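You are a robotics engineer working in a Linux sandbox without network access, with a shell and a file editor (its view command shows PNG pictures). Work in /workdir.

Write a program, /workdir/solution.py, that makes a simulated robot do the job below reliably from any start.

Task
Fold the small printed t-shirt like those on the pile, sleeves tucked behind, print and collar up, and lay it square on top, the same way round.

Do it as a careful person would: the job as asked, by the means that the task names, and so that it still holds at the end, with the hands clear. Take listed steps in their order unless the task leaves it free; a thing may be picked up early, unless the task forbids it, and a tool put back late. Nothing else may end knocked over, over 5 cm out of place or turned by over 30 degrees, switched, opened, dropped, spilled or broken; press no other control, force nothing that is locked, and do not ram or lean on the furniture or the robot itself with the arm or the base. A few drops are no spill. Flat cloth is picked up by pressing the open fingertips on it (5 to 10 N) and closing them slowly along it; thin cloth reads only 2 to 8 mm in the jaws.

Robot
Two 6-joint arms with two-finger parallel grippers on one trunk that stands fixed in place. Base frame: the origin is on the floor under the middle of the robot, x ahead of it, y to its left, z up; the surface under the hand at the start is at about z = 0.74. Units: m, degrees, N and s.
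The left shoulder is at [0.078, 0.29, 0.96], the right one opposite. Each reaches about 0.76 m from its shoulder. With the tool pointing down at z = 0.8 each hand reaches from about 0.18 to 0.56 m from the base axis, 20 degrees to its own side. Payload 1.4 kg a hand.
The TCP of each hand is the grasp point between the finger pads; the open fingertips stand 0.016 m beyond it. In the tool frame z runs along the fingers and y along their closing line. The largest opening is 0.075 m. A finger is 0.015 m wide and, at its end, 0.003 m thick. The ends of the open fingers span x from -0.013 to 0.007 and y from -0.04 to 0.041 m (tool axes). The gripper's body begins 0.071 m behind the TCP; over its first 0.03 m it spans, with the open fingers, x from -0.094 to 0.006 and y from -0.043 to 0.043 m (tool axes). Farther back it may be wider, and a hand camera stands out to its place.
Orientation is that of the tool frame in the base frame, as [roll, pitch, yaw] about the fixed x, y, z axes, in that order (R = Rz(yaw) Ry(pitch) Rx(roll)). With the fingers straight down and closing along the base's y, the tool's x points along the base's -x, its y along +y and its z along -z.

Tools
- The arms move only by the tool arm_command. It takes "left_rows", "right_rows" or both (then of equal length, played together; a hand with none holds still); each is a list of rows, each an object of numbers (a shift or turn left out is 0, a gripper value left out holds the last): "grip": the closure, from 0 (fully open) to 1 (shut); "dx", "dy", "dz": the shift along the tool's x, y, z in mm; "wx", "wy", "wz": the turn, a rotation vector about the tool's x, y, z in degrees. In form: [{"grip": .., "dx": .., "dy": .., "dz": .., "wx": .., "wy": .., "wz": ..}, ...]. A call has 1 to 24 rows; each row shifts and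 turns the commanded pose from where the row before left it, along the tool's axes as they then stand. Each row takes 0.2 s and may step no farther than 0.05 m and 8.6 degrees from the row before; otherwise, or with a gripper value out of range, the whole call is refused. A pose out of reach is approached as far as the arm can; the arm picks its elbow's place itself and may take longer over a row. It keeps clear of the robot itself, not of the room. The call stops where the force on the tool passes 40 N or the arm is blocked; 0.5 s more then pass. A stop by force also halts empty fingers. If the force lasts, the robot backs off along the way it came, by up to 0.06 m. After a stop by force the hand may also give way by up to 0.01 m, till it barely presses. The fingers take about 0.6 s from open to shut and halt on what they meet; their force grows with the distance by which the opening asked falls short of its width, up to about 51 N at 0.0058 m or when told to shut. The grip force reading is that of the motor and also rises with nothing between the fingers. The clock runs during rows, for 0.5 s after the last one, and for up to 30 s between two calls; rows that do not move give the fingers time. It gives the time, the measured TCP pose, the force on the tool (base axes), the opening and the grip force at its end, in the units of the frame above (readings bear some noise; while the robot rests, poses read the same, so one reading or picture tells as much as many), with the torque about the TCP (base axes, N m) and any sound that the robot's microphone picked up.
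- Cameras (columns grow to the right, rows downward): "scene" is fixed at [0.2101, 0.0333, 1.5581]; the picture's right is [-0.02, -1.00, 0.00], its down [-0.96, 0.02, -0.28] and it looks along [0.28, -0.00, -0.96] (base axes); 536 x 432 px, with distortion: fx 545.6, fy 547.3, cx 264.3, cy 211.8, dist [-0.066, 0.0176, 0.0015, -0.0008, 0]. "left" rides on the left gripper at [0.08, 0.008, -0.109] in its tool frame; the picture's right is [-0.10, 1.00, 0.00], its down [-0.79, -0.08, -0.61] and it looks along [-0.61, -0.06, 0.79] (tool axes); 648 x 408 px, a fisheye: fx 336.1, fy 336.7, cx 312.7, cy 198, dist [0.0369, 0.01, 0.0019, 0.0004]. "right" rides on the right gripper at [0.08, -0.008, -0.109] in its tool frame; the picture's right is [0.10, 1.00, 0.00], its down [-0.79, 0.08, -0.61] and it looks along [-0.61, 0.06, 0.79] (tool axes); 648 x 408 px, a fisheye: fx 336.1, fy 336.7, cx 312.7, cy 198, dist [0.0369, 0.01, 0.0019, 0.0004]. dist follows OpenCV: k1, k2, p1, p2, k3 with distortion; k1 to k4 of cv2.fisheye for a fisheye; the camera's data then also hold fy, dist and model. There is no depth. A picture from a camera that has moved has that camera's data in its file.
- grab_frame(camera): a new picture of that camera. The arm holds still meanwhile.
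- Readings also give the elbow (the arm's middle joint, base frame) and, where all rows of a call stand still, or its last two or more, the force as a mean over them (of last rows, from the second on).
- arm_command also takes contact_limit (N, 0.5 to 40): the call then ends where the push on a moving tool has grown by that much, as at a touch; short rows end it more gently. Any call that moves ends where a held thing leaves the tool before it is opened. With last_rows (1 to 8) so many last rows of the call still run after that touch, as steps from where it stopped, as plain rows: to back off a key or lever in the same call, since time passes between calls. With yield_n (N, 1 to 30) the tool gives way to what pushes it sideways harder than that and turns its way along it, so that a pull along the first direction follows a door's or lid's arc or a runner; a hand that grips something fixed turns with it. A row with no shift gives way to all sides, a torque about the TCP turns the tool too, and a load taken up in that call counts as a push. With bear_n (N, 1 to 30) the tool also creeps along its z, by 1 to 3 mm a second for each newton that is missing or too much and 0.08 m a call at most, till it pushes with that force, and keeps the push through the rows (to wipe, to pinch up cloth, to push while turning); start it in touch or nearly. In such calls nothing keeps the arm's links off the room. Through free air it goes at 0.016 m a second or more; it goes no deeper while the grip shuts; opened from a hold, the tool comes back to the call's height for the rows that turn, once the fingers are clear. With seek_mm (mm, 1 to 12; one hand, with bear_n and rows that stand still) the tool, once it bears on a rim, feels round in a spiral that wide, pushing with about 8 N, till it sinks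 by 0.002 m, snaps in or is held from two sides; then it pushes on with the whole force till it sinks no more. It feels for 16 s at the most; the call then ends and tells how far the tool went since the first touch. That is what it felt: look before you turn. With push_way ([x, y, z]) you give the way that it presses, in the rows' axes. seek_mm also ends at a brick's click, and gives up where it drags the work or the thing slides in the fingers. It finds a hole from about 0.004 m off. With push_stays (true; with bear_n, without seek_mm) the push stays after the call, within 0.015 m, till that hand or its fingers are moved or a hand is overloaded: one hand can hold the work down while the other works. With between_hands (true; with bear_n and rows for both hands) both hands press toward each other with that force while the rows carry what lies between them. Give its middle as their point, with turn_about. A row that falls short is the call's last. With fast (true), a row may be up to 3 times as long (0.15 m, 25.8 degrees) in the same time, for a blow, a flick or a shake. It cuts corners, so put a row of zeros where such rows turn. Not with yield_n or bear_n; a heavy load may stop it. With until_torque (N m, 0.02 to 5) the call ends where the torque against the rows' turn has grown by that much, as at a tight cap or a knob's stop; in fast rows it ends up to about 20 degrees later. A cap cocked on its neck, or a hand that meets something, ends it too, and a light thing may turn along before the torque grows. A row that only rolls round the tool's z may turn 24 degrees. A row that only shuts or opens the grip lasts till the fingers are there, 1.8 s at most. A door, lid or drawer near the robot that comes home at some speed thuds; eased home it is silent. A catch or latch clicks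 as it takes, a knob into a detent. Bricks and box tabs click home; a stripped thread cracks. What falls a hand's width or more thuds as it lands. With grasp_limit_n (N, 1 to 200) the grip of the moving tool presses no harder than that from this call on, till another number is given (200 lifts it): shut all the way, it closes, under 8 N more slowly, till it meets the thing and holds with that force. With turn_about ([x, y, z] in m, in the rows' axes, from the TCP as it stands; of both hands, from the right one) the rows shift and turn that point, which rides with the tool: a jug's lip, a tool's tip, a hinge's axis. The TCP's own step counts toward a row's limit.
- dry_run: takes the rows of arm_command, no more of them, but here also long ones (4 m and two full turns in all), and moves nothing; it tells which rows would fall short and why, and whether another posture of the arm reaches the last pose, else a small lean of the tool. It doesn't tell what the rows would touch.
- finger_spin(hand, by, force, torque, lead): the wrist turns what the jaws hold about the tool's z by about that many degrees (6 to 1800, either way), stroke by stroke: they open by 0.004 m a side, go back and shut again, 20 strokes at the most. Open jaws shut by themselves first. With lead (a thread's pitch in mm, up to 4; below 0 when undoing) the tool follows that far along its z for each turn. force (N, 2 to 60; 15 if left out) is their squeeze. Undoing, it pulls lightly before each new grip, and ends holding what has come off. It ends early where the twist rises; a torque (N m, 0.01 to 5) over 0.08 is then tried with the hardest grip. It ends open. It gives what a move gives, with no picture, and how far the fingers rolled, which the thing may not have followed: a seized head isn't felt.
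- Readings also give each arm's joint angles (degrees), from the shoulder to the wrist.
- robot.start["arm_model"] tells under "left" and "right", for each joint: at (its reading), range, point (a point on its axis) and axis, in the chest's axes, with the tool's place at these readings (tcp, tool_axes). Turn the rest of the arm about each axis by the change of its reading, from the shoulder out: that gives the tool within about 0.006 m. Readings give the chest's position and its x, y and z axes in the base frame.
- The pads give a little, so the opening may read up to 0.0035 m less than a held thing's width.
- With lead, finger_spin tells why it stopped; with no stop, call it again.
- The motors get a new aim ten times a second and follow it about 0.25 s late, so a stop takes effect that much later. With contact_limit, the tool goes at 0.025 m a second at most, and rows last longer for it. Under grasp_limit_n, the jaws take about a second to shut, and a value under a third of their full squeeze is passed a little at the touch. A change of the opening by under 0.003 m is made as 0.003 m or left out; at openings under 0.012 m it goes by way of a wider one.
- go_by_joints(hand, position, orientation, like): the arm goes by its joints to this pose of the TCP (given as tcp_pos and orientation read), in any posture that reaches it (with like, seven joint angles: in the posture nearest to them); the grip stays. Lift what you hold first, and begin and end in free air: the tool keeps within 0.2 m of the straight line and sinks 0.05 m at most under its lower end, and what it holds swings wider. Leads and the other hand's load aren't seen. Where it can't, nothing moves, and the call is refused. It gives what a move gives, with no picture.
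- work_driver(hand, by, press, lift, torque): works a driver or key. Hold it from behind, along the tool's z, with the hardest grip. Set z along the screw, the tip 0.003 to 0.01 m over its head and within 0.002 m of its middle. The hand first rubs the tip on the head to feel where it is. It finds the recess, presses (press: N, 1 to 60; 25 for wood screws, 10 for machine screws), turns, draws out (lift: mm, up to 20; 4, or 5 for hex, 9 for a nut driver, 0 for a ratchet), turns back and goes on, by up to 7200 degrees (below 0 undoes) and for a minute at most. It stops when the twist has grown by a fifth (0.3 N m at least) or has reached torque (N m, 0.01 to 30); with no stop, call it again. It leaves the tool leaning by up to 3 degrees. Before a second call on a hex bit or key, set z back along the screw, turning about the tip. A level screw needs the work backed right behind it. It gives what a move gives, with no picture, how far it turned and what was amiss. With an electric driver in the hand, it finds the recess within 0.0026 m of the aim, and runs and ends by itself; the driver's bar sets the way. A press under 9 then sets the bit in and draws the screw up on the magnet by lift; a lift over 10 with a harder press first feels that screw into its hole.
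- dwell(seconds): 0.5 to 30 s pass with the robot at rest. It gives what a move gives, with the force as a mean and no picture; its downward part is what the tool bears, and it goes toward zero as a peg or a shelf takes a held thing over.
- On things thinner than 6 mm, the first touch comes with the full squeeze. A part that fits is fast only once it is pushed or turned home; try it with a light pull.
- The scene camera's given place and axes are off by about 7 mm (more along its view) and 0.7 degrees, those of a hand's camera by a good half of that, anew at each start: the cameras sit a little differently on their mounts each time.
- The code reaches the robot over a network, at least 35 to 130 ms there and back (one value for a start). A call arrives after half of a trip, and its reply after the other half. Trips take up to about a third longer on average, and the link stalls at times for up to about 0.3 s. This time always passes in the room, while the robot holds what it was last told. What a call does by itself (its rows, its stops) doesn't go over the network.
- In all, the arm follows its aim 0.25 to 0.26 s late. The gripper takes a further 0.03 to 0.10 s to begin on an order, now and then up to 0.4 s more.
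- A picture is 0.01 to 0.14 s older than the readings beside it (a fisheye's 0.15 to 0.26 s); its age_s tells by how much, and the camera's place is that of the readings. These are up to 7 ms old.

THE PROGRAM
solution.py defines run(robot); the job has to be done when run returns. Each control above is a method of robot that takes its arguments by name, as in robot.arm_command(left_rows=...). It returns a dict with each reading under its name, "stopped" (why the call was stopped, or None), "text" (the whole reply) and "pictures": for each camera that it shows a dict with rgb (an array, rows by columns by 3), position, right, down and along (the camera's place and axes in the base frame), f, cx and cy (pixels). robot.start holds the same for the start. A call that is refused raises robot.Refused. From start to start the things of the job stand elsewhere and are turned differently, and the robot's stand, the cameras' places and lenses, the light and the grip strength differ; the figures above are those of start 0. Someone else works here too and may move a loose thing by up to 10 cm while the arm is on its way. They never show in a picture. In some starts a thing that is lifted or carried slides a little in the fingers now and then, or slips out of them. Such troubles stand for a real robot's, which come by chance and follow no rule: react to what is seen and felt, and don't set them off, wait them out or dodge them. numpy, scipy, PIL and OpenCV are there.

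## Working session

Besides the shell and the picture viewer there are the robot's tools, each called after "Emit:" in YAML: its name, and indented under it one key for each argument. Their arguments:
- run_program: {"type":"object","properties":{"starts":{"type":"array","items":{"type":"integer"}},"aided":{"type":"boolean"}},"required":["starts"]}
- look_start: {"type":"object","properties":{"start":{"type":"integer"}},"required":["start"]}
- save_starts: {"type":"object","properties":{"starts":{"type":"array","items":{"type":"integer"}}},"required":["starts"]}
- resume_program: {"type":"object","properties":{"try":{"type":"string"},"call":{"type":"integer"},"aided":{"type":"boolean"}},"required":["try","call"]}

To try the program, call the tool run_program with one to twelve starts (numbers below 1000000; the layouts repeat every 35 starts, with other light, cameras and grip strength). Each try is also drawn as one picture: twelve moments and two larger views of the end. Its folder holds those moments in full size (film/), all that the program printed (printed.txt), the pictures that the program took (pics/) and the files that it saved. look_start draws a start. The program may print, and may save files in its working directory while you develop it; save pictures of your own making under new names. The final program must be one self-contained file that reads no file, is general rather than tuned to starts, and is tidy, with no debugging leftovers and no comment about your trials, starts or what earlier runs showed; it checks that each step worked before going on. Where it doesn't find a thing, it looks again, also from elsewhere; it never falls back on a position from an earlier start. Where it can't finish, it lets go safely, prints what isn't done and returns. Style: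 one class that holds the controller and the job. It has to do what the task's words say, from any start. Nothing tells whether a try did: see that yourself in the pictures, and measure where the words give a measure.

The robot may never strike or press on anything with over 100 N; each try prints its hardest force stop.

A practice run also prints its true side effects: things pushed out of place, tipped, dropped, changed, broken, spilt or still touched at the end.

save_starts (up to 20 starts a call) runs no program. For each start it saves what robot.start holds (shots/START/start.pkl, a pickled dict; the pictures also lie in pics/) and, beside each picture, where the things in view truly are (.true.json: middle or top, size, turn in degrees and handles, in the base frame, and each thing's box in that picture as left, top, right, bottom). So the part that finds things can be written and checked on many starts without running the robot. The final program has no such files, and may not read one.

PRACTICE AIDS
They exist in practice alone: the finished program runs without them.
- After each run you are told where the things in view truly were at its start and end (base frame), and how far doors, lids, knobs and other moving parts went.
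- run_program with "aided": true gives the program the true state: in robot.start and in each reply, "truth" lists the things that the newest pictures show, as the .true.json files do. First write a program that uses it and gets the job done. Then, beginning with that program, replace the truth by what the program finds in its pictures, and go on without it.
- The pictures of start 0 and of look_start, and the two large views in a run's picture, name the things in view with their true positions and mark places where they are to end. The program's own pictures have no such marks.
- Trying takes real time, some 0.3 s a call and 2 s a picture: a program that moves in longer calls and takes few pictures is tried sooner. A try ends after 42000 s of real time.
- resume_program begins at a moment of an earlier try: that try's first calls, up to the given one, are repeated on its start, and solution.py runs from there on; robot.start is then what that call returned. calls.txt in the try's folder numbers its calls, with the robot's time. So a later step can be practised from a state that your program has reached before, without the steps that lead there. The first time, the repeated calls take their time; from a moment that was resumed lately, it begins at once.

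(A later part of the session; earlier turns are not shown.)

```bash
cd /workdir && cat src/a_head.py src/b_arms.py
```

```text
"""Folds the small printed t-shirt and lays it on the pile of folded ones.

The shirt stays print up throughout. Both hands pinch it on a fold line, lift it and lay it down
again so that what hangs on the other side ends underneath: first one side, then the other, and
last the lower half, on the pile. There it is stroked straight and patted flat. A pile that both
hands can't reach is slid nearer for this and then back to its place.

The soft arms' errors are first measured with the hands' cameras against the flat shirt's outline.

A frame is (x, y, heading in degrees) on the table. In it, u runs toward the collar and v to the left.
"""
import contextlib
import functools
import itertools
import re

import cv2
import numpy as np
from scipy import ndimage
from scipy.spatial.transform import Rotation

SIDE, OTHER = {'left': 1, 'right': -1}, {'left': 'right', 'right': 'left'}
TABLE, TABLE_EDGE = 0.742, 0.19
UP = np.array([0.0, 0.0, 1.0])

# The arm: joints in use, margins to their ends, friction and play (rad), stiffness (N m / rad).
JOINTS = [0, 1, 3, 4, 5, 6]
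MARGIN = np.radians([[5, 5], [8, 8], [21, 6], [9, 9], [6, 6], [6, 6]])
FRICTION = np.radians([0.3, 1.0, 1.0, 1.9, 1.0, 1.3])
PLAY = np.radians([0, 0, 0, 0.35, 0.35, 0.35])
STIFFNESS = np.array([80, 80, 80, 12, 12, 12.0])
EASY_ELBOW = np.radians(38)
# How a reply tells of a row that fell short: the hand, the row and the distance.
SHORTFALL = re.compile(r'(left|right) hand out of reach.*?row (\d+).*?short by ([\d.]+) m')

# The hand: its largest opening and that before a pinch; in tool axes its fingertips, camera, sight and body's corners.
OPEN, PINCH_OPENING = 0.075, 0.048
TIP = np.array([-0.003, 0, 0.016])
LENS, SIGHT = np.array([0.08, 0, -0.109]), np.array([-0.47, 0, 0.883])
BODY = np.array([(x, side * y, z) for side in (1, -1) for x, y, z in
                 [(0.1, 0.02, -0.12), (0, 0.06, -0.055), (-0.095, 0.058, -0.06), (0, 0.04, -0.14)]])

# The left half of the flat shirt, from the middle of its hem, and of a folded one, from its centre.
FLAT_HALF = [(0, 0), (0, 0.1665), (0.26, 0.168), (0.249, 0.2045), (0.337, 0.2595), (0.346, 0.2523),
             (0.385, 0.193), (0.406, 0.153), (0.436, 0.0745), (0.441, 0.064), (0.45, 0.054),
             (0.442, 0.041), (0.4345, 0.015), (0.4345, 0)]
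FOLDED_HALF = [(-0.113, 0), (-0.11, 0.075), (-0.1, 0.084), (0.08, 0.091), (0.087, 0.087), (0.099, 0.063),
               (0.109, 0.052), (0.1, 0.036), (0.096, 0.012), (0.096, 0)]
HALF_WIDTH, PRINT_U, NECK_U = 0.1665, 0.33, 0.4345
FOLDED_LENGTH, FOLDED_WIDTH, FOLDED_THICKNESS = 0.229, 0.189, 0.021

# How far from the middle the side toward the pile and the other one are folded under at the chest (u),
# how much less for each metre toward the collar, and how high the first and the second side are lifted.
FOLD_LINES, CHEST_U, TAPER, LIFTS = (0.087, 0.075), 0.26, 0.025, (0.19, 0.155)
# Where on these lines the hem and the shoulder are pinched (u), and where the hem is best worked on (x).
HEM_U, SHOULDER_U, HEM_X = 0.022, 0.4, 0.235
# The length from the last fold to the neck, how far from the middle that fold is pinched,
# and the least opening of jaws that hold the tucked side as well.
UPPER_LENGTH, FOLD_PINCH, ALL_LAYERS = 0.228, 0.049, 0.0036
FOLD_U = NECK_U - UPPER_LENGTH
# The tilts of the hand next to the pile and of the other one at that pinch, and their roll inward after it;
# how much roll a long reach may add, and how much is taken off for each degree beyond that.
FOLD_TILTS, FOLD_ROLLS, SPARE_ROLL, EASING = (22, 40), (23, 30), 6, 1.3
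# How much lower a side that was tucked first is held by the arm that reaches across, and the other side higher.
DROOP = 0.005
# How far above the pile's top the folded shirt is pressed, and how hard to stroke it and to pat it down.
TOP_LEVEL, STROKE_FORCE, PAT_FORCE = 0.014, 2.5, 4
# Where the collar's middle lies in the frame of the print on a folded shirt.
COLLAR = (0.06, 0.004)
# Where a stroke begins on a shoulder (u, and v from the collar), the least and the most that it moves the cloth,
# and how far the fingers go for these.
SHOULDER, STROKES = (0.065, 0.053), ((0, 0.02), (0.008, 0.035))
# How far off the middle the upper half may lie, how far out (v) its edges may be stroked,
# and how much one stroke after the other adds for a buckled collar.
LEEWAY, FARTHEST_EDGE, COLLAR_SLACKS = 0.006, 0.107, (0.016, 0.014, 0.01, 0, 0)
# How far from its base an arm can press on the table, and how far it can carry.
PINCH_REACH, CARRY_REACH = 0.645, 0.745
# Where (x) a far pile is brought, and how slanted a push from its side may be.
PILE_X, SLANT = 0.425, 0.5

# Where (x, and y toward its own side) and with what yaw and tilt a hand looks for the flat shirt and for the pile.
SHIRT_VIEWS = ((0.45, 0.04, -20, -10), (0.53, 0, 30, 22), (0.46, 0.16, 0, -5), (0.46, 0.3, 30, -5))
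PILE_VIEWS = ((0.38, 0.38, 30, -5), (0.46, 0.25, 30, -5), (0.4, 0.53, 30, -5), (0.46, 0.05, 30, -5))
# The points (x, y) of a view from above, and the brightness that the table is given in it.
CELL = 0.002
GRID = np.dstack(np.meshgrid(np.arange(0.1, 0.9, CELL), np.arange(-0.75, 0.75, CELL), indexing='ij'))
GREY = 150

# The estimated errors, as parts of one vector. A hand's are those of its joints (6), of the arm's
# place (3) and of its camera's mount (6). THING is the frame and height of what is looked at.
SCENE, THING, JITTER = slice(0, 6), slice(6, 10), slice(10, 16)
ERRORS = {'left': slice(16, 31), 'right': slice(31, 46)}


class Trouble(Exception):
    """A step didn't work."""


class Blocked(Trouble):
    """An arm couldn't follow its rows."""


def title(step):
    return step.__name__.replace('_', ' ')


def spin(vector):
    return cv2.Rodrigues(np.asarray(vector, float))[0]


def unspin(matrix):
    return cv2.Rodrigues(matrix)[0].ravel()


def way(heading):
    return np.array([np.cos(np.radians(heading)), np.sin(np.radians(heading))])


def heading_of(vector):
    return np.degrees(np.arctan2(vector[1], vector[0]))


def place(frame, u, v=0.0):
    """Base x and y of the frame's points (u, v)."""
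    return frame[:2] + np.multiply.outer(u, way(frame[2])) + np.multiply.outer(v, way(frame[2] + 90))


def local(frame, points):
    """The (u, v) of points in the frame."""
    return (points[..., :2] - frame[:2]) @ np.array([way(frame[2]), way(frame[2] + 90)]).T


def shifted(frame, u, v=0.0, turn=0.0):
    return np.r_[place(frame, u, v), frame[2] + turn]


def hand_for(point):
    """The hand on that point's side."""
    return 'left' if point[1] > 0 else 'right'


def leaned(axes, heading, degrees):
    """Tool axes with the fingertips swung from straight down toward that heading."""
    return spin(np.r_[way(heading - 90), 0] * np.radians(degrees)) @ axes


def tool(yaw, tilt=0.0):
    """Tool axes for jaws that close across the heading yaw, with the fingers tilted along it."""
    return leaned(spin(UP * np.radians(yaw)) @ np.diag([-1.0, 1, -1]), yaw, tilt)


def whole(half):
    """The closed outline of which the left half is given."""
    return np.vstack([half, np.multiply(half[-2::-1], [1, -1])])


def edge_points(half, spacing=0.006):
    """Points along an outline and their outward normals."""
    corners, points, normals = whole(half), [], []
    for start, end in zip(corners[:-1], corners[1:]):
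        along = end - start
        count = int(np.linalg.norm(along) / spacing)
        points += [start + (k + 0.5) / count * along for k in range(count)]
        normals += [np.array([-along[1], along[0]]) / np.linalg.norm(along)] * count
    return np.array(points), np.array(normals)


def project(picture, points):
    """Pixels of points in the base frame; far outside the picture where the lens doesn't see them."""
    x, y, z = ((points - picture['position']) @ picture[axis] for axis in ('right', 'down', 'along'))
    k = picture['dist']
    if picture['model'] == 'fisheye':
        radius = np.maximum(np.hypot(x, y), 1e-9)
        angle = np.arctan2(radius, z)
        gain = angle * np.polyval([k[3], k[2], k[1], k[0], 1], angle ** 2) / radius
        column, row, seen = x * gain, y * gain, angle < 1.35
    else:
        a, b = x / np.maximum(z, 1e-3), y / np.maximum(z, 1e-3)
        square = a * a + b * b
        gain = np.polyval([k[4], k[1], k[0], 1], square)
        column = a * gain + 2 * k[2] * a * b + k[3] * (square + 2 * a * a)
        row = b * gain + k[2] * (square + 2 * b * b) + 2 * k[3] * a * b
        seen = square < 1
    pixels = np.stack([picture['f'] * column + picture['cx'], picture['fy'] * row + picture['cy']], -1)
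    return np.where(seen[..., None], pixels, -1000.0)


def sample(picture, pixels):
    """The picture's colours at these pixels; NaN outside it and on a hand camera's own open fingers."""
    columns, rows = pixels[..., 0].astype('f4'), pixels[..., 1].astype('f4')
    colours = cv2.remap(picture['smooth'], columns, rows, cv2.INTER_LINEAR, borderValue=[np.nan] * 3)
    if picture['model'] == 'fisheye':
        aside, below = np.abs(columns - picture['cx']), rows - picture['cy']
        colours[(below > 85) | (aside > 58) & (below > np.maximum(1.15 * aside - 185, -55))] = np.nan
    return colours


def top_view(picture, height):
    """The picture's colours at the points of the grid, taken to lie at that height."""
    return sample(picture, project(picture, np.dstack([GRID, np.full(GRID.shape[:2], height)])))


def filled(view, more):
    """The view from above with its gaps filled from another one."""
    return np.where(np.isnan(view), more, view)


def find_edges(picture, points, normals, reach):
    """Looks across each point's edge, within reach pixels, for a step from dark to light.

    Gives which were found, the direction looked in, and the edge's place along that direction.
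    """
    pixels = project(picture, points)
    along = project(picture, points + 0.002 * np.cross(UP, normals)) - pixels
    across = along[:, ::-1] * [-1, 1] / np.maximum(np.linalg.norm(along, axis=1, keepdims=True), 1e-9)
    offsets = np.arange(-reach - 3, reach + 4.0)
    light = sample(picture, pixels[:, None] + offsets[:, None] * across[:, None]).max(-1)
    steps = np.nan_to_num((light[:, 4:-2] - light[:, 2:-4]) * (light[:, 6:] + 8 > 1.45 * (light[:, :-6] + 8)))
    steps *= 1 - 0.5 * (offsets[3:-3] / reach) ** 2
    best = np.clip(steps.argmax(1), 1, 2 * reach - 1)
    before, peak, after = (steps[np.arange(len(best)), best + k] for k in (-1, 0, 1))
    found = (np.minimum(before, after) > 0) & (peak >= np.maximum(before, after))
    offset = best - reach + 0.5 * (before - after) / np.minimum(before - 2 * peak + after, -1e-6)
    return found & np.isfinite(light[:, reach + 3]), across, (pixels * across).sum(1) + offset


def find_prints(view):
    """The coloured prints on dark cloth that a view from above shows.

    Gives for each its frame (the yellow end is the collar's) and the cloth's brightness.
    """
    def square(side):
        return np.ones((2 * int(side / CELL / 2) + 1,) * 2, 'u1')

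    view = np.nan_to_num(view)
    light = view.max(-1)
    colour = light - view.min(-1)
    vivid = (colour > 0.5 * light) & (colour > 45)
    labels, _ = ndimage.label(cv2.morphologyEx(vivid.astype('u1'), cv2.MORPH_CLOSE, square(0.02)))
    areas, prints = np.bincount(labels.ravel()) * CELL ** 2, []
    for label in np.flatnonzero((areas > 0.002) & (areas < 0.016)):
        blob = labels == label
        inner, outer = (cv2.dilate(blob.astype('u1'), square(side)) for side in (0.02, 0.045))
        rim = (outer > inner) & (light > 0)
        if rim.any() and np.percentile(light[rim], 75) < 0.5 * np.percentile(light[blob], 75):
            warm, yellow = (np.average(GRID[blob], 0, np.maximum(view[blob, k] - view[blob, 2], 1e-3)) for k in (0, 1))
            prints.append((np.r_[warm, heading_of(yellow - warm)], np.median(light[rim])))
    return prints


def nearest_print(view, point):
    """The one of these prints that is nearest to the point, or None if none is near it."""
    prints = [(np.linalg.norm(mark[:2] - point[:2]), mark, level) for mark, level in find_prints(view)]
    distance, mark, level = min(prints, key=lambda found: found[0], default=(np.inf, None, None))
    return (mark, level) if distance < 0.14 else None


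def dark_cloth(view, core, allowed):
    """The allowed cells of an evened view that the dark cloth covers which lies in the core cells."""
    light = view.max(-1)
    seen = light[core & np.isfinite(light)]
    level = np.percentile(seen, 15) if len(seen) else GREY
    labels, _ = ndimage.label(ndimage.binary_opening((light < 0.65 * level + 0.3 * GREY) & allowed, iterations=2))
    if level > GREY / 2 or not labels[core].any():
        return np.zeros_like(core)
    return labels == np.bincount(labels[core & (labels > 0)]).argmax()


def buckled(u, v):
    """Whether the neckline of cloth with these points, v from the collar's middle, has a bump in its hollow."""
    neckline = np.array([u[np.abs(v - across) < 0.002].max(initial=0) for across in np.linspace(-0.036, 0.036, 19)])
    return (neckline[4:-4] - (neckline[:-8] + neckline[8:]) / 2).max() > 0.0045


def beyond_edges(frame, points):
    """How far points lie outside a folded shirt with this frame."""
    return (np.abs(local(frame, points)) - [FOLDED_LENGTH / 2, FOLDED_WIDTH / 2]).max(-1)


class ShirtFolder:
    """The controller of the two arms, what their cameras measure, and the job."""

    def __init__(self, robot):
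        self.robot, self.reading = robot, robot.start
        self.arms = {hand: self.arm_from(robot.start['arm_model'][hand]) for hand in SIDE}
        self.errors, self.doubt = np.zeros(46), np.zeros((46, 46))
        self.doubt[SCENE, SCENE] = np.diag([0.007, 0.007, 0.012, 0.012, 0.012, 0.012]) ** 2
        for hand in SIDE:
            spread = np.diag(np.r_[np.radians([0.3, 0.2, 0.25, 2.8, 1.6, 2.2]), [0.004] * 3, [0.003] * 3, [0.005] * 3])
            # The fingertips are nearly where they read in the posture of the start.
            spread[6:9, 3:6] = -self.chain(hand, self.joints(hand))[2][:3, 3:] @ spread[3:6, 3:6]
            self.doubt[ERRORS[hand], ERRORS[hand]] = spread @ spread.T
        # The shirt's frame and the hand that takes its shoulders; the pile's frame, its top and where it belongs.
        self.shirt, self.far, self.pile, self.top, self.home = None, None, None, None, None
        # Where the hands have pinched the cloth, and the cells of the grid that the scene camera isn't trusted for.
        self.spots, self.blind = {}, np.zeros(GRID.shape[:2], bool)
        self.commanded, self.goal, self.posture, self.pressing = {}, {}, {}, {}
        self.slack = {hand: np.zeros(6) for hand in SIDE}
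        self.start_from_reading(SIDE)

    # ---- The arms ----

    def arm_from(self, model):
        chest = np.array(self.reading['chest position'])
        limits = np.radians(np.array(model['range'])[JOINTS])
        axes = np.array(model['axis'])[JOINTS]
        tool_axes = spin(unspin(np.array(model['tool_axes']).T))
        return {'at': np.radians(np.array(model['at'])[JOINTS]), 'points': np.array(model['point'])[JOINTS] + chest,
                'axes': axes / np.linalg.norm(axes, axis=1, keepdims=True), 'tool': tool_axes,
                'tip': model['tcp'] + chest + tool_axes @ TIP,
                'low': limits[:, 0] + MARGIN[:, 0], 'high': limits[:, 1] - MARGIN[:, 1]}

    def joints(self, hand):
        return np.radians(np.array(self.reading[hand + '_joint angles'])[JOINTS])

    def chain(self, hand, joints):
        """The fingertips' place, the tool's axes and their Jacobian, as the motors would read them."""
        arm = self.arms[hand]
        turn, shift, points, axes = np.eye(3), np.zeros(3), [], []
        for axis, point, angle in zip(arm['axes'], arm['points'], joints - arm['at']):
            points.append(turn @ point + shift)
            axes.append(turn @ axis)
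            step = spin(axis * angle)
            turn, shift = turn @ step, shift + turn @ (point - step @ point)
        tip = turn @ arm['tip'] + shift
        return tip, turn @ arm['tool'], np.hstack([np.cross(axes, tip - points), axes]).T

    def true_chain(self, hand, joints, errors=None):
        """The same as they truly are, by the estimated errors."""
        errors = (self.errors if errors is None else errors)[ERRORS[hand]]
        tip, axes, jacobian = self.chain(hand, joints + errors[:6])
        return tip + errors[6:9], axes, jacobian

    def distance(self, hand, point):
        """How far a point lies from the axis of that arm's base."""
        return np.linalg.norm(point[:2] - self.arms[hand]['points'][0, :2])

    def obstacles(self, point):
        """How deep a point lies in the table, the pile, the robot's stand and an arm's base, and the ways out."""
        yield TABLE + 0.026 - point[2], UP
        if self.pile is not None:
            yield min(self.top + 0.026 - point[2], 0.02 - beyond_edges(self.pile, point)), UP
        depths = np.array([0.185 - point[0], 0.46 - abs(point[1]), 0.882 - point[2]])
        face = depths.argmin()
        yield depths[face], np.eye(3)[face] * (np.sign(point[1]) if face == 1 else 1)
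        out = np.array([point[0] - 0.055, point[1] - 0.3 * np.sign(point[1]), 0])
        if point[2] < 1.05:
            yield 0.085 - np.linalg.norm(out), out / np.linalg.norm(out)

    def solve(self, hand, tip, axes, joints):
        """Joint angles that put the fingertips there. The tool's axes give way to reach and obstacles."""
        low, high = self.arms[hand]['low'], self.arms[hand]['high']
        weights = np.array([1, 1, 1, 0.02, 0.02, 0.02])
        joints = np.clip(joints, low, high)
        for _ in range(60):
            now, now_axes, jacobian = self.true_chain(hand, joints)
            misses = list(weights * np.r_[tip - now, unspin(axes @ now_axes.T)])
            slopes = list(jacobian * weights[:, None])
            if joints[2] < EASY_ELBOW:
                misses.append(0.02 * (EASY_ELBOW - joints[2]))
                slopes.append(0.02 * np.eye(6)[2])
            for lever in (BODY - TIP) @ now_axes.T:
                for depth, out in self.obstacles(now + lever):
                    if depth > 0:
                        misses.append(0.3 * depth)
                        slopes.append(0.3 * np.r_[out, np.cross(lever, out)] @ jacobian)
            misses, slopes = np.array(misses), np.array(slopes)
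            free, step = np.ones(6, bool), np.zeros(6)
            while free.any():
                part = slopes[:, free]
                step[free] = np.linalg.solve(part.T @ part + 1e-4 * np.eye(free.sum()),
                                             part.T @ (misses - slopes[:, ~free] @ step[~free]))
                beyond = free & ((joints + step < low) | (joints + step > high))
                if not beyond.any():
                    break
                step[beyond] = (np.clip(joints + step, low, high) - joints)[beyond]
                free &= ~beyond
            size = np.abs(step).max()
            joints = np.clip(joints + step * min(1, 0.25 / max(size, 1e-9)), low, high)
            if size < 4e-4:
                break
        return joints

    def forced_turn(self, hand, tip, axes):
        """The turn from these tool axes to the nearest that the hand can have with its fingertips there."""
        return unspin(self.true_chain(hand, self.solve(hand, tip, axes, self.posture[hand]))[1] @ axes.T)

    def start_from_reading(self, hands):
        """Takes the measured poses as the commanded ones, as the robot does after a stop."""
        for hand in hands:
            axes = Rotation.from_euler('xyz', self.reading[hand + '_orientation'], degrees=True).as_matrix()
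            self.commanded[hand] = (np.array(self.reading[hand + '_tcp_pos']), axes)
            self.posture[hand], self.pressing[hand] = self.joints(hand), 0.0
            self.goal[hand] = self.true_chain(hand, self.posture[hand])[:2]

    def aim(self, hand, tip, axes, press):
        """The TCP pose to command so that the soft joints come to rest there, pressing down so hard."""
        joints = self.solve(hand, tip, axes, self.posture[hand])
        lever = self.true_chain(hand, joints)[2][2]
        give = -lever / STIFFNESS * min(press, 0.042 / (lever ** 2 / STIFFNESS).sum())
        moved = joints - self.posture[hand] + (give if press > self.pressing[hand] else 0)
        self.slack[hand] = np.clip(self.slack[hand] + moved / np.radians(0.8), -1, 1)
        self.posture[hand], self.pressing[hand] = joints, press
        tip, axes, _ = self.chain(hand, joints + (FRICTION + PLAY) * self.slack[hand] + give)
        return tip - axes @ TIP, axes

    def rows_to(self, hands, point):
        """The rows that take these hands from their goals to a point of a path, each with the poses it leads to."""
        start = {hand: self.goal[hand] + (self.pressing[hand],) for hand in hands}
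        self.goal.update({hand: (np.array(point[hand][0], float), point[hand][1]) for hand in hands if hand in point})
        shift = {hand: self.goal[hand][0] - start[hand][0] for hand in hands}
        turn = {hand: unspin(start[hand][1].T @ self.goal[hand][1]) for hand in hands}
        count = int(np.ceil(max([point.get('rows', 1)]
                                + [np.linalg.norm(shift[hand]) / point.get('step', 0.045) for hand in hands]
                                + [np.linalg.norm(turn[hand]) / np.radians(7) for hand in hands]) - 1e-6))
        grip = {'grip': 1 - point['opening'] / OPEN} if 'opening' in point else {}
        for share in np.arange(1, count + 1) / count:
            steps = {}
            for hand, (tip, axes, press) in start.items():
                tcp, tcp_axes = self.aim(hand, tip + share * shift[hand], axes @ spin(share * turn[hand]),
                                         press + share * (point.get('press', 0) - press))
                steps[hand] = (tcp - self.commanded[hand][0], unspin(self.commanded[hand][1].T @ tcp_axes))
            parts = 1 + int(max(max(np.linalg.norm(move) / 0.0495, np.linalg.norm(twist) / np.radians(8.5))
                                for move, twist in steps.values()))
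            for _ in range(parts):
                row = {}
                for hand, (move, twist) in steps.items():
                    tcp, axes = self.commanded[hand]
                    self.commanded[hand] = (tcp + move / parts, axes @ spin(twist / parts))
                    values = np.r_[1000 * move @ axes, np.degrees(twist)] / parts
                    row[hand] = dict(zip(('dx', 'dy', 'dz', 'wx', 'wy', 'wz'), values.tolist()), **grip)
                yield row, dict(self.commanded)

    def send(self, rows, **options):
        """Plays rows of one or both hands."""
        try:
            self.reading = self.robot.arm_command(**{hand + '_rows': [row[hand] for row in rows] for hand in rows[0]},
                                                  **options)
            stopped = self.reading['stopped']
        except self.robot.Refused as refusal:
            stopped = str(refusal)
        if stopped:
            self.start_from_reading(SIDE)
            raise (Blocked if 'blocked' in stopped else Trouble)(stopped)

    def move(self, *path):
        """Follows a path of points {hand: (fingertips' place, tool axes)}.

        A point may also give the step (m) or least number of rows to it, the jaws' opening and a press (N).
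        Where a row falls short, the path goes on to its next point if the hands have come near this one.
        """
        hands = [hand for hand in SIDE if any(hand in point for point in path)]
        before = dict(self.commanded)
        rows = [(index, *entry) for index, point in enumerate(path) for entry in self.rows_to(hands, point)]
        for call in np.array_split(range(len(rows)), -(-len(rows) // (14 if self.spots else 24))) if rows else ():
            self.send([rows[k][1] for k in call])
            short = SHORTFALL.findall(self.reading['text'])
            if short:
                last = call[0] + int(short[0][1]) - 1
                index, _, poses = rows[last]
                self.start_from_reading(hands)
                self.commanded = poses
                for hand, _, shortfall in short:
                    tcp, axes = poses[hand]
                    back = (rows[last - 1][2] if last else before)[hand][0] - tcp
                    poses[hand] = (tcp + back * float(shortfall) / max(np.linalg.norm(back), 1e-3), axes)
                    if hand in path[index] and np.linalg.norm(self.goal[hand][0] - path[index][hand][0]) > 0.06:
                        raise Trouble(f'the {hand} hand fell short')
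                return self.move(*path[index + 1:])

    def set_jaws(self, hands, opening, **options):
        self.send([{hand: {'grip': 1 - opening / OPEN} for hand in hands}], **options)
```

```bash
cd /workdir && cat src/c_eyes.py
```

```text
    # ---- The cameras ----

    def look(self, camera):
        picture = dict(self.robot.grab_frame(camera=camera)['pictures'][camera], name=camera)
        picture.update({key: np.array(picture[key], float) for key in ('position', 'right', 'down', 'along')})
        picture['smooth'] = cv2.GaussianBlur(picture['rgb'].astype('f4'), (0, 0), 0.9)
        if camera in SIDE:
            picture.update(joints=self.joints(camera), play=PLAY * self.slack[camera])
        return picture

    def look_at(self, hand, target, yaw, tilt, distance):
        """A picture of the target from that hand, as near this yaw and tilt as it gets, with its camera so far off."""
        axes, back = tool(yaw, tilt), distance * SIGHT + LENS - TIP
        for _ in range(4):
            axes = spin(0.5 * self.forced_turn(hand, target - axes @ back, axes)) @ axes
        pose = {hand: (target - axes @ back, axes), 'opening': OPEN}
        self.move(pose, dict(pose, rows=2))
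        return self.look(hand)

    def corrected(self, picture, errors=None):
        """The picture with its camera's place and axes put right by the estimated errors."""
        errors = self.errors if errors is None else errors
        if picture['name'] in SIDE:
            hand, mount = picture['name'], errors[ERRORS[picture['name']]][9:]
            read_tip, read_axes, _ = self.chain(hand, picture['joints'])
            tip, axes, _ = self.true_chain(hand, picture['joints'] - picture['play'] + errors[JITTER], errors)
            position = tip + axes @ (read_axes.T @ (picture['position'] - read_tip) + mount[:3])
            turn = axes @ spin(mount[3:]) @ read_axes.T
        else:
            position, turn = picture['position'] + errors[SCENE][:3], spin(errors[SCENE][3:])
        return dict(picture, position=position, **{axis: turn @ picture[axis] for axis in ('right', 'down', 'along')})

    def expect(self, frame, height, spread):
        """Makes a new thing the one that is looked at, with the spread of its x, y, heading and height."""
        self.errors[THING] = np.r_[frame, height]
        self.doubt[THING], self.doubt[:, THING] = 0, 0
        self.doubt[THING, THING] = np.diag(spread) ** 2

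    def align(self, picture, half, thick=False):
        """Refines the thing's frame and the errors by its outline in the picture; tells whether that fitted.

        Of a thick thing only the edges count whose sides face away from the camera.
        """
        def laid(errors):
            frame, height = errors[THING][:3], errors[THING][3]
            return np.c_[place(frame, *outline.T), np.full(len(outline), height)]

        def offsets(errors):
            return ((project(self.corrected(picture, errors), laid(errors)) * across).sum(1) - edges)[found]

        outline, normals = edge_points(half)
        doubt = self.doubt.copy()
        doubt[JITTER], doubt[:, JITTER] = 0, 0
        doubt[JITTER, JITTER] = np.eye(6) * np.radians(0.25) ** 2
        prior, before = np.linalg.inv(doubt), self.errors.copy()
        before[JITTER] = 0
        errors = before.copy()
        own = np.r_[THING, JITTER, ERRORS[picture['name']]] if picture['name'] in SIDE else np.r_[THING, SCENE]
        for reach in (45, 35, 25, 15, 8, 5, 4):
            view, points = self.corrected(picture, errors), laid(errors)
            outward = np.c_[place(np.r_[0, 0, errors[THING][2]], *normals.T), np.zeros(len(points))]
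            found, across, edges = find_edges(view, points, outward, reach)
            shown = np.isfinite(sample(view, project(view, points)[None])[0, :, 0])
            if thick:
                shown &= ((points - view['position']) * outward).sum(1) > 0.05
            found &= shown
            if found.sum() < 20:
                return False
            scale, slopes = max(0.8, reach / 6), np.zeros((found.sum(), len(errors)))
            misses = offsets(errors)
            for k in own:
                slopes[:, k] = (offsets(errors + 1e-5 * np.eye(len(errors))[k]) - misses) / 1e-5
            for _ in range(3):
                weights = 1 / (1 + (misses / scale) ** 2) / (3 * scale) ** 2
                information = prior + slopes.T @ (slopes * weights[:, None])
                errors -= np.linalg.solve(information, slopes.T @ (weights * misses) + prior @ (errors - before))
                misses = offsets(errors)
        if (np.abs(misses) < 2).sum() < 0.6 * shown.sum():
            return False
        errors[JITTER] = 0
        self.errors, self.doubt = errors, np.linalg.inv(information)
        return True

    def flat_fit(self, picture):
        """How well the flat shirt's outline, as far as it shows, fits round one of the prints, and in which frame."""
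        outline, normals = edge_points(FLAT_HALF)
        view, best = self.corrected(picture), (0.0, None)
        for mark, level in find_prints(top_view(view, TABLE)):
            for turn in range(-30, 31, 2):
                frame = shifted(mark + [0, 0, turn], -PRINT_U)
                rims = np.array([place(frame, *(outline + out * normals).T) for out in (-0.018, 0.018)])
                light = sample(view, project(view, np.dstack([rims, np.full(rims.shape[:2], TABLE)]))).max(-1)
                shown = max(np.isfinite(light).all(0).sum(), len(outline) / 2)
                score = np.sum((light[0] < 1.5 * level) & (light[1] > 1.5 * level)) / shown
                best = max(best, (score, frame), key=lambda pair: pair[0])
        return best

    def even_view(self, picture, height, point):
        """The picture as seen from above, with the table round that point brought to an even grey."""
        view = top_view(self.corrected(picture), height)
        around = view[(np.linalg.norm(GRID - point, axis=-1) < 0.3) & np.isfinite(view[..., 0])]
        return view * GREY / np.percentile(around, 85, axis=0) if len(around) else view

    def cloth_near(self, frame):
        """The points (x, y) that the shirt covers which lies about in this frame, and how far up (u) it shows.

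        What the scene camera doesn't show of its lower half, a hand looks at.
        """
        u, v = np.moveaxis(local(frame, GRID), -1, 0)
        core = (np.abs(u - 0.2) < 0.2) & (np.abs(v) < 0.1)
        allowed = (GRID[..., 0] > TABLE_EDGE) & (beyond_edges(self.pile, GRID) > 0.015)
        view = self.even_view(self.look('scene'), TABLE + 0.006, place(frame, 0.22))
        view[self.blind] = np.nan
        rim = np.searchsorted(GRID[:, 0, 0], TABLE_EDGE + 0.02)
        for _ in range(5):
            cloth = dark_cloth(view, core, allowed)
            # What is dark along the table's edge is cloth only where it goes on over the table.
            cloth[:rim] &= cloth[rim]
            hidden = ndimage.binary_dilation(cloth, iterations=2) & np.isnan(view[..., 0]) & allowed
            missing = GRID[hidden & (u < 0.23) if cloth.any() else core]
            if len(missing) < 20:
                return GRID[cloth], u[hidden & (u > 0.23) & (np.abs(v) < 0.11)].min(initial=NECK_U)
            target = missing[np.linalg.norm(missing - missing[-1], axis=1) < 0.2].mean(0)
            hand = hand_for(target)
            bearing = heading_of(target - self.arms[hand]['points'][0, :2])
            picture = self.look_at(hand, np.r_[target + 0.05 * way(bearing), TABLE], bearing, 0, 0.34)
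            view = filled(view, self.even_view(picture, TABLE + 0.006, place(frame, 0.22)))
            self.move(self.aside(hand))
        raise Trouble("the shirt doesn't show where it was laid")

    def along_edges(self, frame, middle):
        """The shirt's frame by its hem and the line that `middle` makes of its right and left edges (v).

        Also gives its points (x, y) and its widths.
        """
        points, length = self.cloth_near(frame)
        for _ in range(2):
            u, v = local(frame, points).T
            columns = [u[np.abs(v - across) < 0.005] for across in np.arange(-0.05, 0.051, 0.01)]
            hem = np.median([column.min() for column in columns if len(column)] or [u.min()])
            stations = np.arange(hem + 0.05, min(length - 0.01, hem + 0.39), 0.02)
            rows = [v[np.abs(u - station) < 0.01] for station in stations]
            if len(rows) < 4 or not all(map(len, rows)):
                raise Trouble('the shirt is bunched up')
            slope, offset = np.polyfit(stations - hem, [middle(row.min(), row.max()) for row in rows], 1)
            frame, length = shifted(frame, hem, offset, heading_of([1, slope])), length - hem
        return frame, points, np.array([np.ptp(row) for row in rows])
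```

```bash
cd /workdir && cat src/d_job.py src/z_run.py
```

```text
    # ---- Finding things ----

    def aside(self, *hands):
        """The point of a path at which these hands, or both, are open and out of the scene camera's view."""
        poses = {hand: ([0.3, 0.42 * SIDE[hand], 1.0], tool(10 * SIDE[hand])) for hand in hands or SIDE}
        return dict(poses, opening=OPEN)

    def survey(self, views):
        """Pictures of the table, first from above and then from each hand, in one of these views after another."""
        yield self.look('scene')
        for hand in ('right', 'left'):
            for x, y, yaw, tilt in views:
                yield self.look_at(hand, np.array([x, y * SIDE[hand], TABLE]), yaw * SIDE[hand], tilt, 0.37)
            self.move(self.aside(hand))

    def find_shirt(self):
        """The frame of the flat shirt."""
        for picture in self.survey(SHIRT_VIEWS):
            score, frame = self.flat_fit(picture)
            if score > 0.5:
                self.expect(frame, TABLE, [0.03, 0.03, 5, 0.001])
                if self.align(picture, FLAT_HALF):
                    if picture['name'] in SIDE:
                        self.move(self.aside())
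                    return self.errors[THING][:3].copy()
        raise Trouble('no flat shirt was found')

    def calibrate(self, shirt):
        """Measures the errors of arms and cameras against the flat shirt's outline. Gives its frame anew."""
        for hand, side in SIDE.items():
            fitted = 0
            for u, v, yaw, tilt, distance in ((0.2, 0.04, -20, -10, 0.36), (0.3, 0, 30, 22, 0.34),
                                              (0.36, 0, -10, 32, 0.34), (0.2, 0.02, -55, 8, 0.32),
                                              (0.25, -0.04, -90, 30, 0.33), (0.2, 0.08, -95, -15, 0.34),
                                              (0.12, 0.08, -30, -22, 0.3)):
                target = np.r_[place(shirt, u, v * side), TABLE]
                fitted += self.align(self.look_at(hand, target, yaw * side, tilt, distance), FLAT_HALF)
            self.move(self.aside(hand))
            if fitted < 3:
                raise Trouble(f"the {hand} hand's camera doesn't make out the shirt")
        return self.errors[THING][:3].copy()

    def calibrate_scene(self, shirt):
        """Does the same for the scene camera, and notes what else is dark to it, so that it isn't taken for cloth."""
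        picture = self.look('scene')
        self.align(picture, FLAT_HALF)
        light = self.even_view(picture, TABLE + 0.006, place(shirt, 0.22)).max(-1)
        corners = (place(shirt, *whole(FLAT_HALF).T) - GRID[0, 0]) / CELL
        flat = cv2.fillPoly(np.zeros(light.shape, 'u1'), [np.int32(corners[:, ::-1].round())], 1)
        bare = ~ndimage.binary_dilation(flat, iterations=5) & (GRID[..., 0] > TABLE_EDGE + 0.013)
        self.blind = ndimage.binary_dilation(bare & (light < GREY / 2), iterations=2)

    def views_of(self, pile, top):
        """Pictures from over the pile, by the hand on its side."""
        hand = hand_for(pile)
        for yaw, v in ((70, 0.01), (20, 0), (-60, -0.01)):
            yield self.look_at(hand, np.r_[place(pile, 0, v * SIDE[hand]), top], yaw * SIDE[hand], -20, 0.28)
        self.move(self.aside())

    def measure_pile(self, pile, top):
        """Measures the frame and height of the pile's top shirt, which is about there. Tells whether it showed."""
        fitted = 0
        for picture in self.views_of(pile, top):
            found = nearest_print(top_view(self.corrected(picture), top), pile)
            if found and not fitted:
                self.expect(found[0], top - FOLDED_THICKNESS / 2, [0.02, 0.02, 10, 0.015])
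            if found or fitted:
                fitted += self.align(picture, FOLDED_HALF, thick=True)
        if fitted:
            self.pile, self.top = self.errors[THING][:3].copy(), self.errors[THING][3] + FOLDED_THICKNESS / 2
        return fitted > 0

    def find_pile(self, shirt):
        """Measures the pile where it last was, or else looks for a print other than that of the shirt."""
        if self.pile is not None and self.measure_pile(self.pile, self.top):
            return
        top = TABLE + 3 * FOLDED_THICKNESS
        for picture in self.survey(PILE_VIEWS):
            for mark, _ in find_prints(top_view(self.corrected(picture), top)):
                apart = np.linalg.norm(mark[:2] - place(shirt, PRINT_U)) > 0.15
                if apart and self.measure_pile(np.r_[mark[:2], 0], top):
                    return
        raise Trouble('no pile was found')

    def fold_line(self, side, u):
        """The v at which that side is folded under, so far up the shirt."""
        return side * (FOLD_LINES[0 if side * self.pile[1] > 0 else 1] - TAPER * (u - CHEST_U))

    def find_tucked(self, shirt, side):
        """The frame of the shirt that is tucked under on that side, by that fold and the hem's other corner."""
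        line = self.fold_line(side, PRINT_U) - 0.002 * side
        shirt, points, widths = self.along_edges(shirt, lambda right, left: (left if side > 0 else right) - line)
        if abs(np.median(widths[:8]) - HALF_WIDTH - abs(line)) > 0.05:
            raise Trouble("the shirt's first side isn't tucked under")
        outward = local(shirt, points) @ [-1, -side]
        corner = points[outward > outward.max() - 0.006].mean(0) + place(np.r_[0, 0, shirt[2]], -0.002, -0.002 * side)
        heading = heading_of(place(shirt, PRINT_U) - corner) - side * heading_of([PRINT_U, HALF_WIDTH])
        if abs(heading - shirt[2]) > 12:
            raise Trouble("the shirt's open side doesn't lie flat")
        return shifted(np.r_[place(shirt, PRINT_U), heading], -PRINT_U)

    def find_strip(self, shirt):
        """The frame of the strip that the shirt is with both sides tucked under."""
        shirt, _, widths = self.along_edges(shirt, lambda right, left: (right + left) / 2)
        if abs(np.median(widths) - sum(FOLD_LINES)) > 0.045:
            raise Trouble("the shirt's second side isn't tucked under")
        return shirt

    def look_at_top(self):
        """The frame of the print on top of the pile, and the points (x, y) of the cloth round it."""
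        height = self.top + FOLDED_THICKNESS
        views = [self.even_view(picture, height, self.pile[:2]) for picture in self.views_of(self.pile, height)]
        found = nearest_print(functools.reduce(filled, views), self.pile)
        if not found:
            raise Trouble('no print shows on top of the pile')
        core = beyond_edges(self.pile, GRID) < -0.01
        return found[0], GRID[dark_cloth(np.fmax.reduce(views), core, GRID[..., 0] > TABLE_EDGE + 0.04)]

    # ---- Handling cloth ----

    def reaching(self, hand, point, heading):
        """Tool axes for pressing on that point with the jaws across the heading, tilted as far as the reach needs.

        Close to the arm's base they are tilted the other way, which keeps the hand's camera off it.
        """
        tilt = np.interp(self.distance(hand, point), [0.15, 0.24, 0.44, 0.57, 0.65], [-27, 0, 0, 30, 40])
        bearing = heading_of(point - self.arms[hand]['points'][0, :2])
        leeway = max(0, tilt - 20)
        return tool(heading + np.clip(bearing - heading, -leeway, leeway), tilt)

    def above(self, spots, height, **more):
        """The point of a path that is so high over these spots {hand: (place on the table, tool axes)}."""
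        return dict({hand: (np.r_[point, TABLE + height], axes) for hand, (point, axes) in spots.items()}, **more)

    def raised(self, height, ahead=0.0, **more):
        return dict({hand: (tip + [ahead, 0, height], axes) for hand, (tip, axes) in self.goal.items()}, **more)

    def press_on(self, spots, opening, force):
        """Sets the open fingertips down on these spots."""
        self.move(self.above(spots, 0.06, opening=opening), self.above(spots, 0.02, step=0.02))
        with contextlib.suppress(Blocked):
            self.move(self.above(spots, 0, step=0.01))
        # The soft joints press by how far the command lies beyond the touch, which may have come early.
        for press in (force, 0.7 * force):
            touch = {hand: (np.r_[point, max(TABLE, self.true_chain(hand, self.joints(hand))[0][2] - 0.002)], axes)
                     for hand, (point, axes) in spots.items()}
            with contextlib.suppress(Blocked):
                return self.move(dict(touch, press=press, rows=2))
        raise Trouble("the fingertips don't get down on the cloth")

    def holds(self, hand):
        return 0.001 < self.reading[hand + '_opening'] < 0.015

    def pinch(self, spots):
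        """Pinches up the cloth on these spots, trying again where the jaws stay empty."""
        self.spots.update(spots)
        for force in (7, 9, 10):
            self.press_on(spots, PINCH_OPENING, force)
            self.set_jaws(spots, 0, grasp_limit_n=45)
            spots = {hand: spot for hand, spot in spots.items() if not self.holds(hand)}
            if not spots:
                return
            self.set_jaws(spots, 0.02)
        raise Trouble('the jaws found no cloth')

    def carry(self, *path):
        self.move(*path)
        if not all(map(self.holds, SIDE)):
            raise Trouble('the cloth slipped from the jaws')

    def release(self):
        self.spots = {}
        self.set_jaws(SIDE, 0.022)
        self.move(self.raised(0.08), self.aside())

    def put_back(self):
        """Lays what the hands still hold down where they pinched it, and clears them."""
        if self.spots:
            height = max(self.goal[hand][0][2] for hand in self.spots) - TABLE
            with contextlib.suppress(Trouble):
                self.move(self.above(self.spots, height, step=0.03), self.above(self.spots, 0.02, step=0.02))
        # A hand that can't rise because of its own arm's base gets free by going ahead.
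        for height, ahead in ((0, 0), (0.01, 0.04), (0.01, 0.04)):
            with contextlib.suppress(Trouble):
                self.move(self.raised(height, ahead))
                return self.release()

    def pull_closer(self, shirt, by):
        """Slides the flat shirt by its hem toward the robot."""
        def spots(u, v):
            return {hand: (place(shirt, u, v * side), tool(shirt[2], -15)) for hand, side in SIDE.items()}

        end = spots(0.03 - by, 0.1)
        self.move(self.above(spots(0.03, 0.12), 0.14))
        self.press_on(spots(0.03, 0.1), OPEN, 4)
        self.move(self.above(end, 0, press=4, step=0.01), self.above(end, 0, rows=2))
        self.move(self.raised(0.1, step=0.03), self.aside())

    def tuck(self, shirt, end, side, lift, beyond):
        """Lifts the shirt by that side's fold line and lays it in the end frame with the side underneath.

        The far hand takes the shoulder, the other one the hem.
        """
        def on_line(frame, u, out=0.0):
            return place(frame, u, self.fold_line(side, u) + side * out)

        def hanging(frame, out, height, roll, step):
            point = {'step': step}
            for hand, u in along.items():
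                tip = on_line(frame, u + (0.004 if hand == far else -0.004), out)
                lean = -side * inward * roll
                if hand == near:
                    crowding = inward * (tip[1] - 0.003 * frame[2])
                    lean = max(lean, np.interp(crowding, [-0.14, -0.04, 0.07], [-35, 0, 38]))
                turned = spin(UP * np.radians(frame[2] - shirt[2])) @ spots[hand][1]
                point[hand] = (np.r_[tip, TABLE + height], leaned(turned, frame[2] + 90 * inward, lean))
            return point

        far, near, inward = self.far, OTHER[self.far], SIDE[self.far]
        along = {near: max(HEM_U, HEM_X - 0.015 - on_line(shirt, 0)[0]), far: SHOULDER_U}
        while self.distance(far, on_line(shirt, along[far])) > PINCH_REACH + 0.01:
            along[far] -= 0.005
            if along[far] < PRINT_U:
                raise Trouble("the shirt's shoulder is out of reach")
        hem, shoulder = (on_line(shirt, u) for u in along.values())
        spots = {near: (hem, tool(shirt[2], np.interp(hem[0], [0.22, 0.29], [-22, 0]))),
                 far: (shoulder, self.reaching(far, shoulder, shirt[2]))}
        over = {hand: (np.r_[point + 0.07 * SIDE[hand] * way(shirt[2] + 90), 0.88], axes)
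                for hand, (point, axes) in spots.items()}
        lean = np.interp(hem[1] * inward, [-0.05, 0.08], [0, 38])
        if lean > 8:
            # The near hand pinches first and leans out of the other arm's way.
            self.move({near: over[near]})
            self.pinch({near: spots[near]})
            self.move({near: (np.r_[hem, TABLE + 0.01], leaned(spots[near][1], shirt[2] + 90 * inward, lean)),
                       far: over[far]})
            self.pinch({far: spots[far]})
        else:
            self.move(over)
            self.pinch(spots)
        back = lift - 0.03
        high = hanging(end, -back, lift, 20, 0.035)
        self.carry(hanging(shirt, -0.025, 0.06, 6, 0.03),
                   hanging((shirt + end) / 2, -0.6 * back, 0.9 * lift, 14, 0.035), high, high)
        self.carry(hanging(end, 0.01 - back, lift - 0.025, 20, 0.02), hanging(end, -0.045, 0.075, 20, 0.022),
                   hanging(end, beyond - 0.012, 0.03, 20, 0.02), hanging(end, beyond, 0.018, 20, 0.02))
        self.release()

    def pinch_fold(self, strip):
        """Pinches all layers of the strip at both ends of its last fold. Gives how far from the middle.

        Where one hand misses the tucked side, both pinch anew, so that they gather the same length of cloth.
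        """
        spread = dict.fromkeys(SIDE, FOLD_PINCH)
        self.move(self.above({hand: self.fold_spot(hand, strip, FOLD_U, FOLD_PINCH + 0.04) for hand in SIDE}, 0.15))
        for next_out in (0.007, -0.005, None):
            self.pinch({hand: self.fold_spot(hand, strip, FOLD_U, spread[hand]) for hand in SIDE})
            thin = [hand for hand in SIDE if self.reading[hand + '_opening'] < ALL_LAYERS]
            if not thin or next_out is None:
                return spread
            spread.update(dict.fromkeys(thin, FOLD_PINCH + next_out))
            self.set_jaws(SIDE, PINCH_OPENING)

    def fold_spot(self, hand, frame, u, out, roll=0.0):
        """The place so far out on that hand's side of the frame, and tool axes that point inward and close along u."""
        tilt = FOLD_TILTS[hand != hand_for(self.pile)] + roll
        return place(frame, u, out * SIDE[hand]), tool(frame[2] - 90 * SIDE[hand], tilt)

    def lay_on(self, strip):
        """Lifts the strip by its middle, so that it hangs in two halves, and lays it on the pile."""
        def held(frame, u, height, step, rolls, **more):
            point = dict(more, step=step)
            for hand in SIDE:
                spot = self.fold_spot(hand, frame, u + lead[hand], spread[hand] + 0.003, rolls[hand])
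                point.update(self.above({hand: spot}, height + (droop if hand == near else -droop)))
            return point

        spread, lead = self.pinch_fold(strip), dict.fromkeys(SIDE, 0.0)
        near, level, edge = hand_for(self.pile), self.top - TABLE, FOLDED_LENGTH / 2
        rolls, hanging = {hand: FOLD_ROLLS[hand != near] for hand in SIDE}, level + UPPER_LENGTH
        droop = DROOP * (self.far != near)
        # Too much roll buckles the collar: what the long reach adds to it, the hand next to the pile takes off.
        landing = held(self.pile, edge + 0.01, hanging, 0, rolls)
        added = sum(-SIDE[hand] * self.forced_turn(hand, *landing[hand])[:2] for hand in SIDE) @ way(self.pile[2])
        eased = dict(rolls, **{near: rolls[near] - EASING * max(0, np.degrees(added) - SPARE_ROLL)})
        lift = (held(strip, FOLD_U + 0.01, 0.12, 0.03, dict.fromkeys(SIDE, 0)),
                held(strip, FOLD_U + 0.02, hanging + 0.04, 0.04, eased))
        # A wrist that can't turn all the way with the shirt draws its corner back, and so is led ahead.
        laid = held(self.pile, -edge, level + 0.025, 0, rolls)
        lead = {hand: 0.016 * side * self.forced_turn(hand, *laid[hand])[2] for hand, side in SIDE.items()}
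        self.carry(*lift, held(self.pile, edge + 0.01, hanging + 0.04, 0.035, eased),
                   held(self.pile, edge + 0.01, hanging + 0.035, 0.035, eased, rows=2))
        self.carry(held(self.pile, edge + 0.01, hanging, 0.02, eased),
                   held(self.pile, 0.04 - edge, level + 0.035, 0.025, rolls),
                   held(self.pile, 0.02 - edge, level + 0.025, 0.02, rolls))
        self.release()

    def press_top(self, spots, opening, force, stroke=(0, 0)):
        """Presses the open fingertips on the shirt at each spot (u, v) of the pile, and draws them along the stroke."""
        def at(spot, height, **more):
            hand, point = hand_for(self.pile), place(self.pile, *spot)
            pose = np.r_[point, self.top + TOP_LEVEL + height], self.reaching(hand, point, self.pile[2])
            return dict({hand: pose}, **more)

        self.move(at((0, 0), 0.1, opening=opening))
        for spot in spots:
            end = np.add(spot, stroke)
            try:
                self.move(at(spot, 0.05), at(spot, 0.006, step=0.025), at(spot, 0, press=force, rows=2),
                          at(end, 0, press=force, step=0.006, rows=0), at(end, 0.006, rows=2),
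                          at(end, 0.055, step=0.03))
            except Blocked:
                self.move(self.raised(0.055, step=0.03))
        self.move(at((0, 0), 0.1))

    def slide_pile(self, forward, by):
        """Pushes the pile from its side, by so much toward its left and, as far as friction allows, forward."""
        def at(v, z, **more):
            u = slant * (v - toward * FOLDED_WIDTH / 3) - 0.015
            return dict({hand: (np.r_[place(self.pile, u, v - toward * FOLDED_WIDTH / 2), z], axes)}, **more)

        hand, toward, slant = hand_for(self.pile), np.sign(by), np.clip(forward / by, -SLANT, SLANT)
        tilt, gap = (-12, 0.04) if toward == SIDE[hand] else (0, 0.02)
        axes, low, high = tool(self.pile[2] - 90 * toward, tilt), TABLE + 0.009, self.top + 0.13
        self.move(at(-toward * gap, high, opening=OPEN), at(-toward * gap, self.top + 0.04, step=0.03),
                  at(-toward * gap, low, step=0.015))
        self.move(at(by, low, step=0.008), at(by, low), at(by - toward * 0.012, low, step=0.01),
                  at(by - toward * 0.02, high, step=0.03))
        self.pile = shifted(self.pile, slant * by, by)

    def slide_needed(self):
        """The shift (u, v) that brings the pile's far edge within reach of both hands; only the first one slants."""
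        hand = OTHER[hand_for(self.pile)]
        forward = PILE_X - self.pile[0] if self.pile[0] > PILE_X + 0.02 and self.home is None else 0.0
        for by in np.arange(-forward / SLANT, 0.25, 0.005):
            farthest = place(self.pile, forward + FOLDED_LENGTH / 2 + 0.01, (FOLD_PINCH + by) * SIDE[hand])
            if self.distance(hand, farthest) < CARRY_REACH:
                return (forward, by * SIDE[hand]) if by > 0.012 else (0.0, 0.0)
        raise Trouble('the pile is out of reach')

    # ---- The job ----

    def find_things(self):
        self.move(self.aside())
        shirt = self.calibrate(self.find_shirt())
        self.calibrate_scene(shirt)
        self.find_pile(shirt)

    def tuck_first_side(self):
        shirt = self.find_shirt()
        self.far = 'right' if place(shirt, 0.05)[1] > -0.012 else 'left'
        side = SIDE[self.far]
        line = self.fold_line(side, SHOULDER_U)
        for _ in range(3):
            excess = self.distance(self.far, place(shirt, SHOULDER_U, line)) - PINCH_REACH
            room = shirt[0] - HEM_X + 0.01
            if excess < 0.005 or room < 0.02:
                break
            self.pull_closer(shirt, min(1.15 * excess + 0.01, room))
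            shirt = self.find_shirt()
        # The shirt is laid down turned toward the far hand's arm, which can then reach its other shoulder.
        end = np.array([HEM_X, side * max(-0.035, side * shirt[1] + 0.02), 20 * side])
        if side * self.pile[1] > 0:
            for pile, room in ((self.pile, 0.06), (shifted(self.pile, *self.slide_needed()), 0.04)):
                gap = (side * local(end, place(pile, *whole(FOLDED_HALF).T))[:, 1]).min() - abs(line)
                end[1] -= side * max(0, room - gap)
        self.tuck(shirt, end, side, LIFTS[0], 0.0)
        self.shirt = self.find_tucked(end, side)

    def tuck_second_side(self):
        shirt = self.find_tucked(self.shirt, SIDE[self.far])
        self.tuck(shirt, shirt, -SIDE[self.far], LIFTS[1], 0.008)
        self.shirt = self.find_strip(shirt)

    def fold_onto_pile(self):
        """Folds the strip onto the pile, which is first brought within reach if need be."""
        self.find_pile(self.shirt)
        for _ in range(2):
            shift = self.slide_needed()
            if any(shift):
                self.home = self.pile if self.home is None else self.home
                self.slide_pile(*shift)
                self.find_pile(self.shirt)
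        self.lay_on(self.find_strip(self.shirt))

    def straighten(self):
        """Strokes one shoulder or the other outward till the upper half lies in the middle and its collar is taut."""
        for slack in COLLAR_SLACKS:
            mark, points = self.look_at_top()
            collar, (u, v) = local(self.pile, place(mark, *COLLAR))[1], local(self.pile, points).T
            across = v[np.abs(u - SHOULDER[0]) < 0.022]
            room = {side: max(0, FARTHEST_EDGE - (side * across).max(initial=0)) for side in (1, -1)}
            off = 0.4 * collar + 0.3 * (room[-1] - room[1])
            side = -1 if off > 0 else 1
            by = min(abs(off) + slack * buckled(u, v - collar), room[side])
            if by < LEEWAY:
                return
            stroke = (0.005, side * np.interp(by, *STROKES))
            self.press_top([(SHOULDER[0], collar + side * SHOULDER[1])], 0.02, STROKE_FORCE, stroke)

    def pat_flat(self):
        self.press_top(itertools.product((-0.08, -0.037, 0.006, 0.05), (-0.045, 0.045)), 0.045, PAT_FORCE)

    def check_shirt(self):
        mark, points = self.look_at_top()
        if np.abs(local(self.pile, mark)).max() > 0.03 or abs(local(self.pile, place(mark, *COLLAR))[1]) > 0.035:
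            raise Trouble("the shirt doesn't lie square on the pile")
        if (beyond_edges(self.pile, points) > 0.025).sum() > 20:
            raise Trouble("the shirt reaches out over the pile's edge")

    def slide_pile_home(self):
        """Slides the pile back to where it stood, and follows it by the print on its top."""
        if self.home is None:
            return
        offset = self.look_at_top()[0][:2] - self.pile[:2]
        for _ in range(3):
            forward, by = local(self.pile, self.home)
            self.slide_pile(forward, by + np.copysign(0.006, by))
            self.pile[:2] = self.look_at_top()[0][:2] - offset
            if (np.abs(local(self.pile, self.home)) < [0.04, 0.025]).all():
                return
        raise Trouble("the pile doesn't slide back")

    def attempt(self, step):
        """Does a step; where that goes wrong, lets go and does it once more. Tells whether it worked."""
        for _ in range(2):
            try:
                step()
                return True
            except Trouble as trouble:
                print(f"Trouble in '{title(step)}': {trouble}")
                self.put_back()
                # The hands take the second look at the table's near edge.
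                self.blind |= GRID[..., 0] < HEM_X + 0.03
        return False

    def run(self):
        steps = [self.find_things, self.tuck_first_side, self.tuck_second_side, self.fold_onto_pile, self.straighten,
                 self.pat_flat, self.check_shirt]
        undone = list(itertools.dropwhile(self.attempt, steps))
        if not self.attempt(self.slide_pile_home):
            undone.append(self.slide_pile_home)
        print('Not done: ' + ', '.join(map(title, undone)) if undone else 'The shirt lies folded on the pile.')


def run(robot):
    ShirtFolder(robot).run()
```

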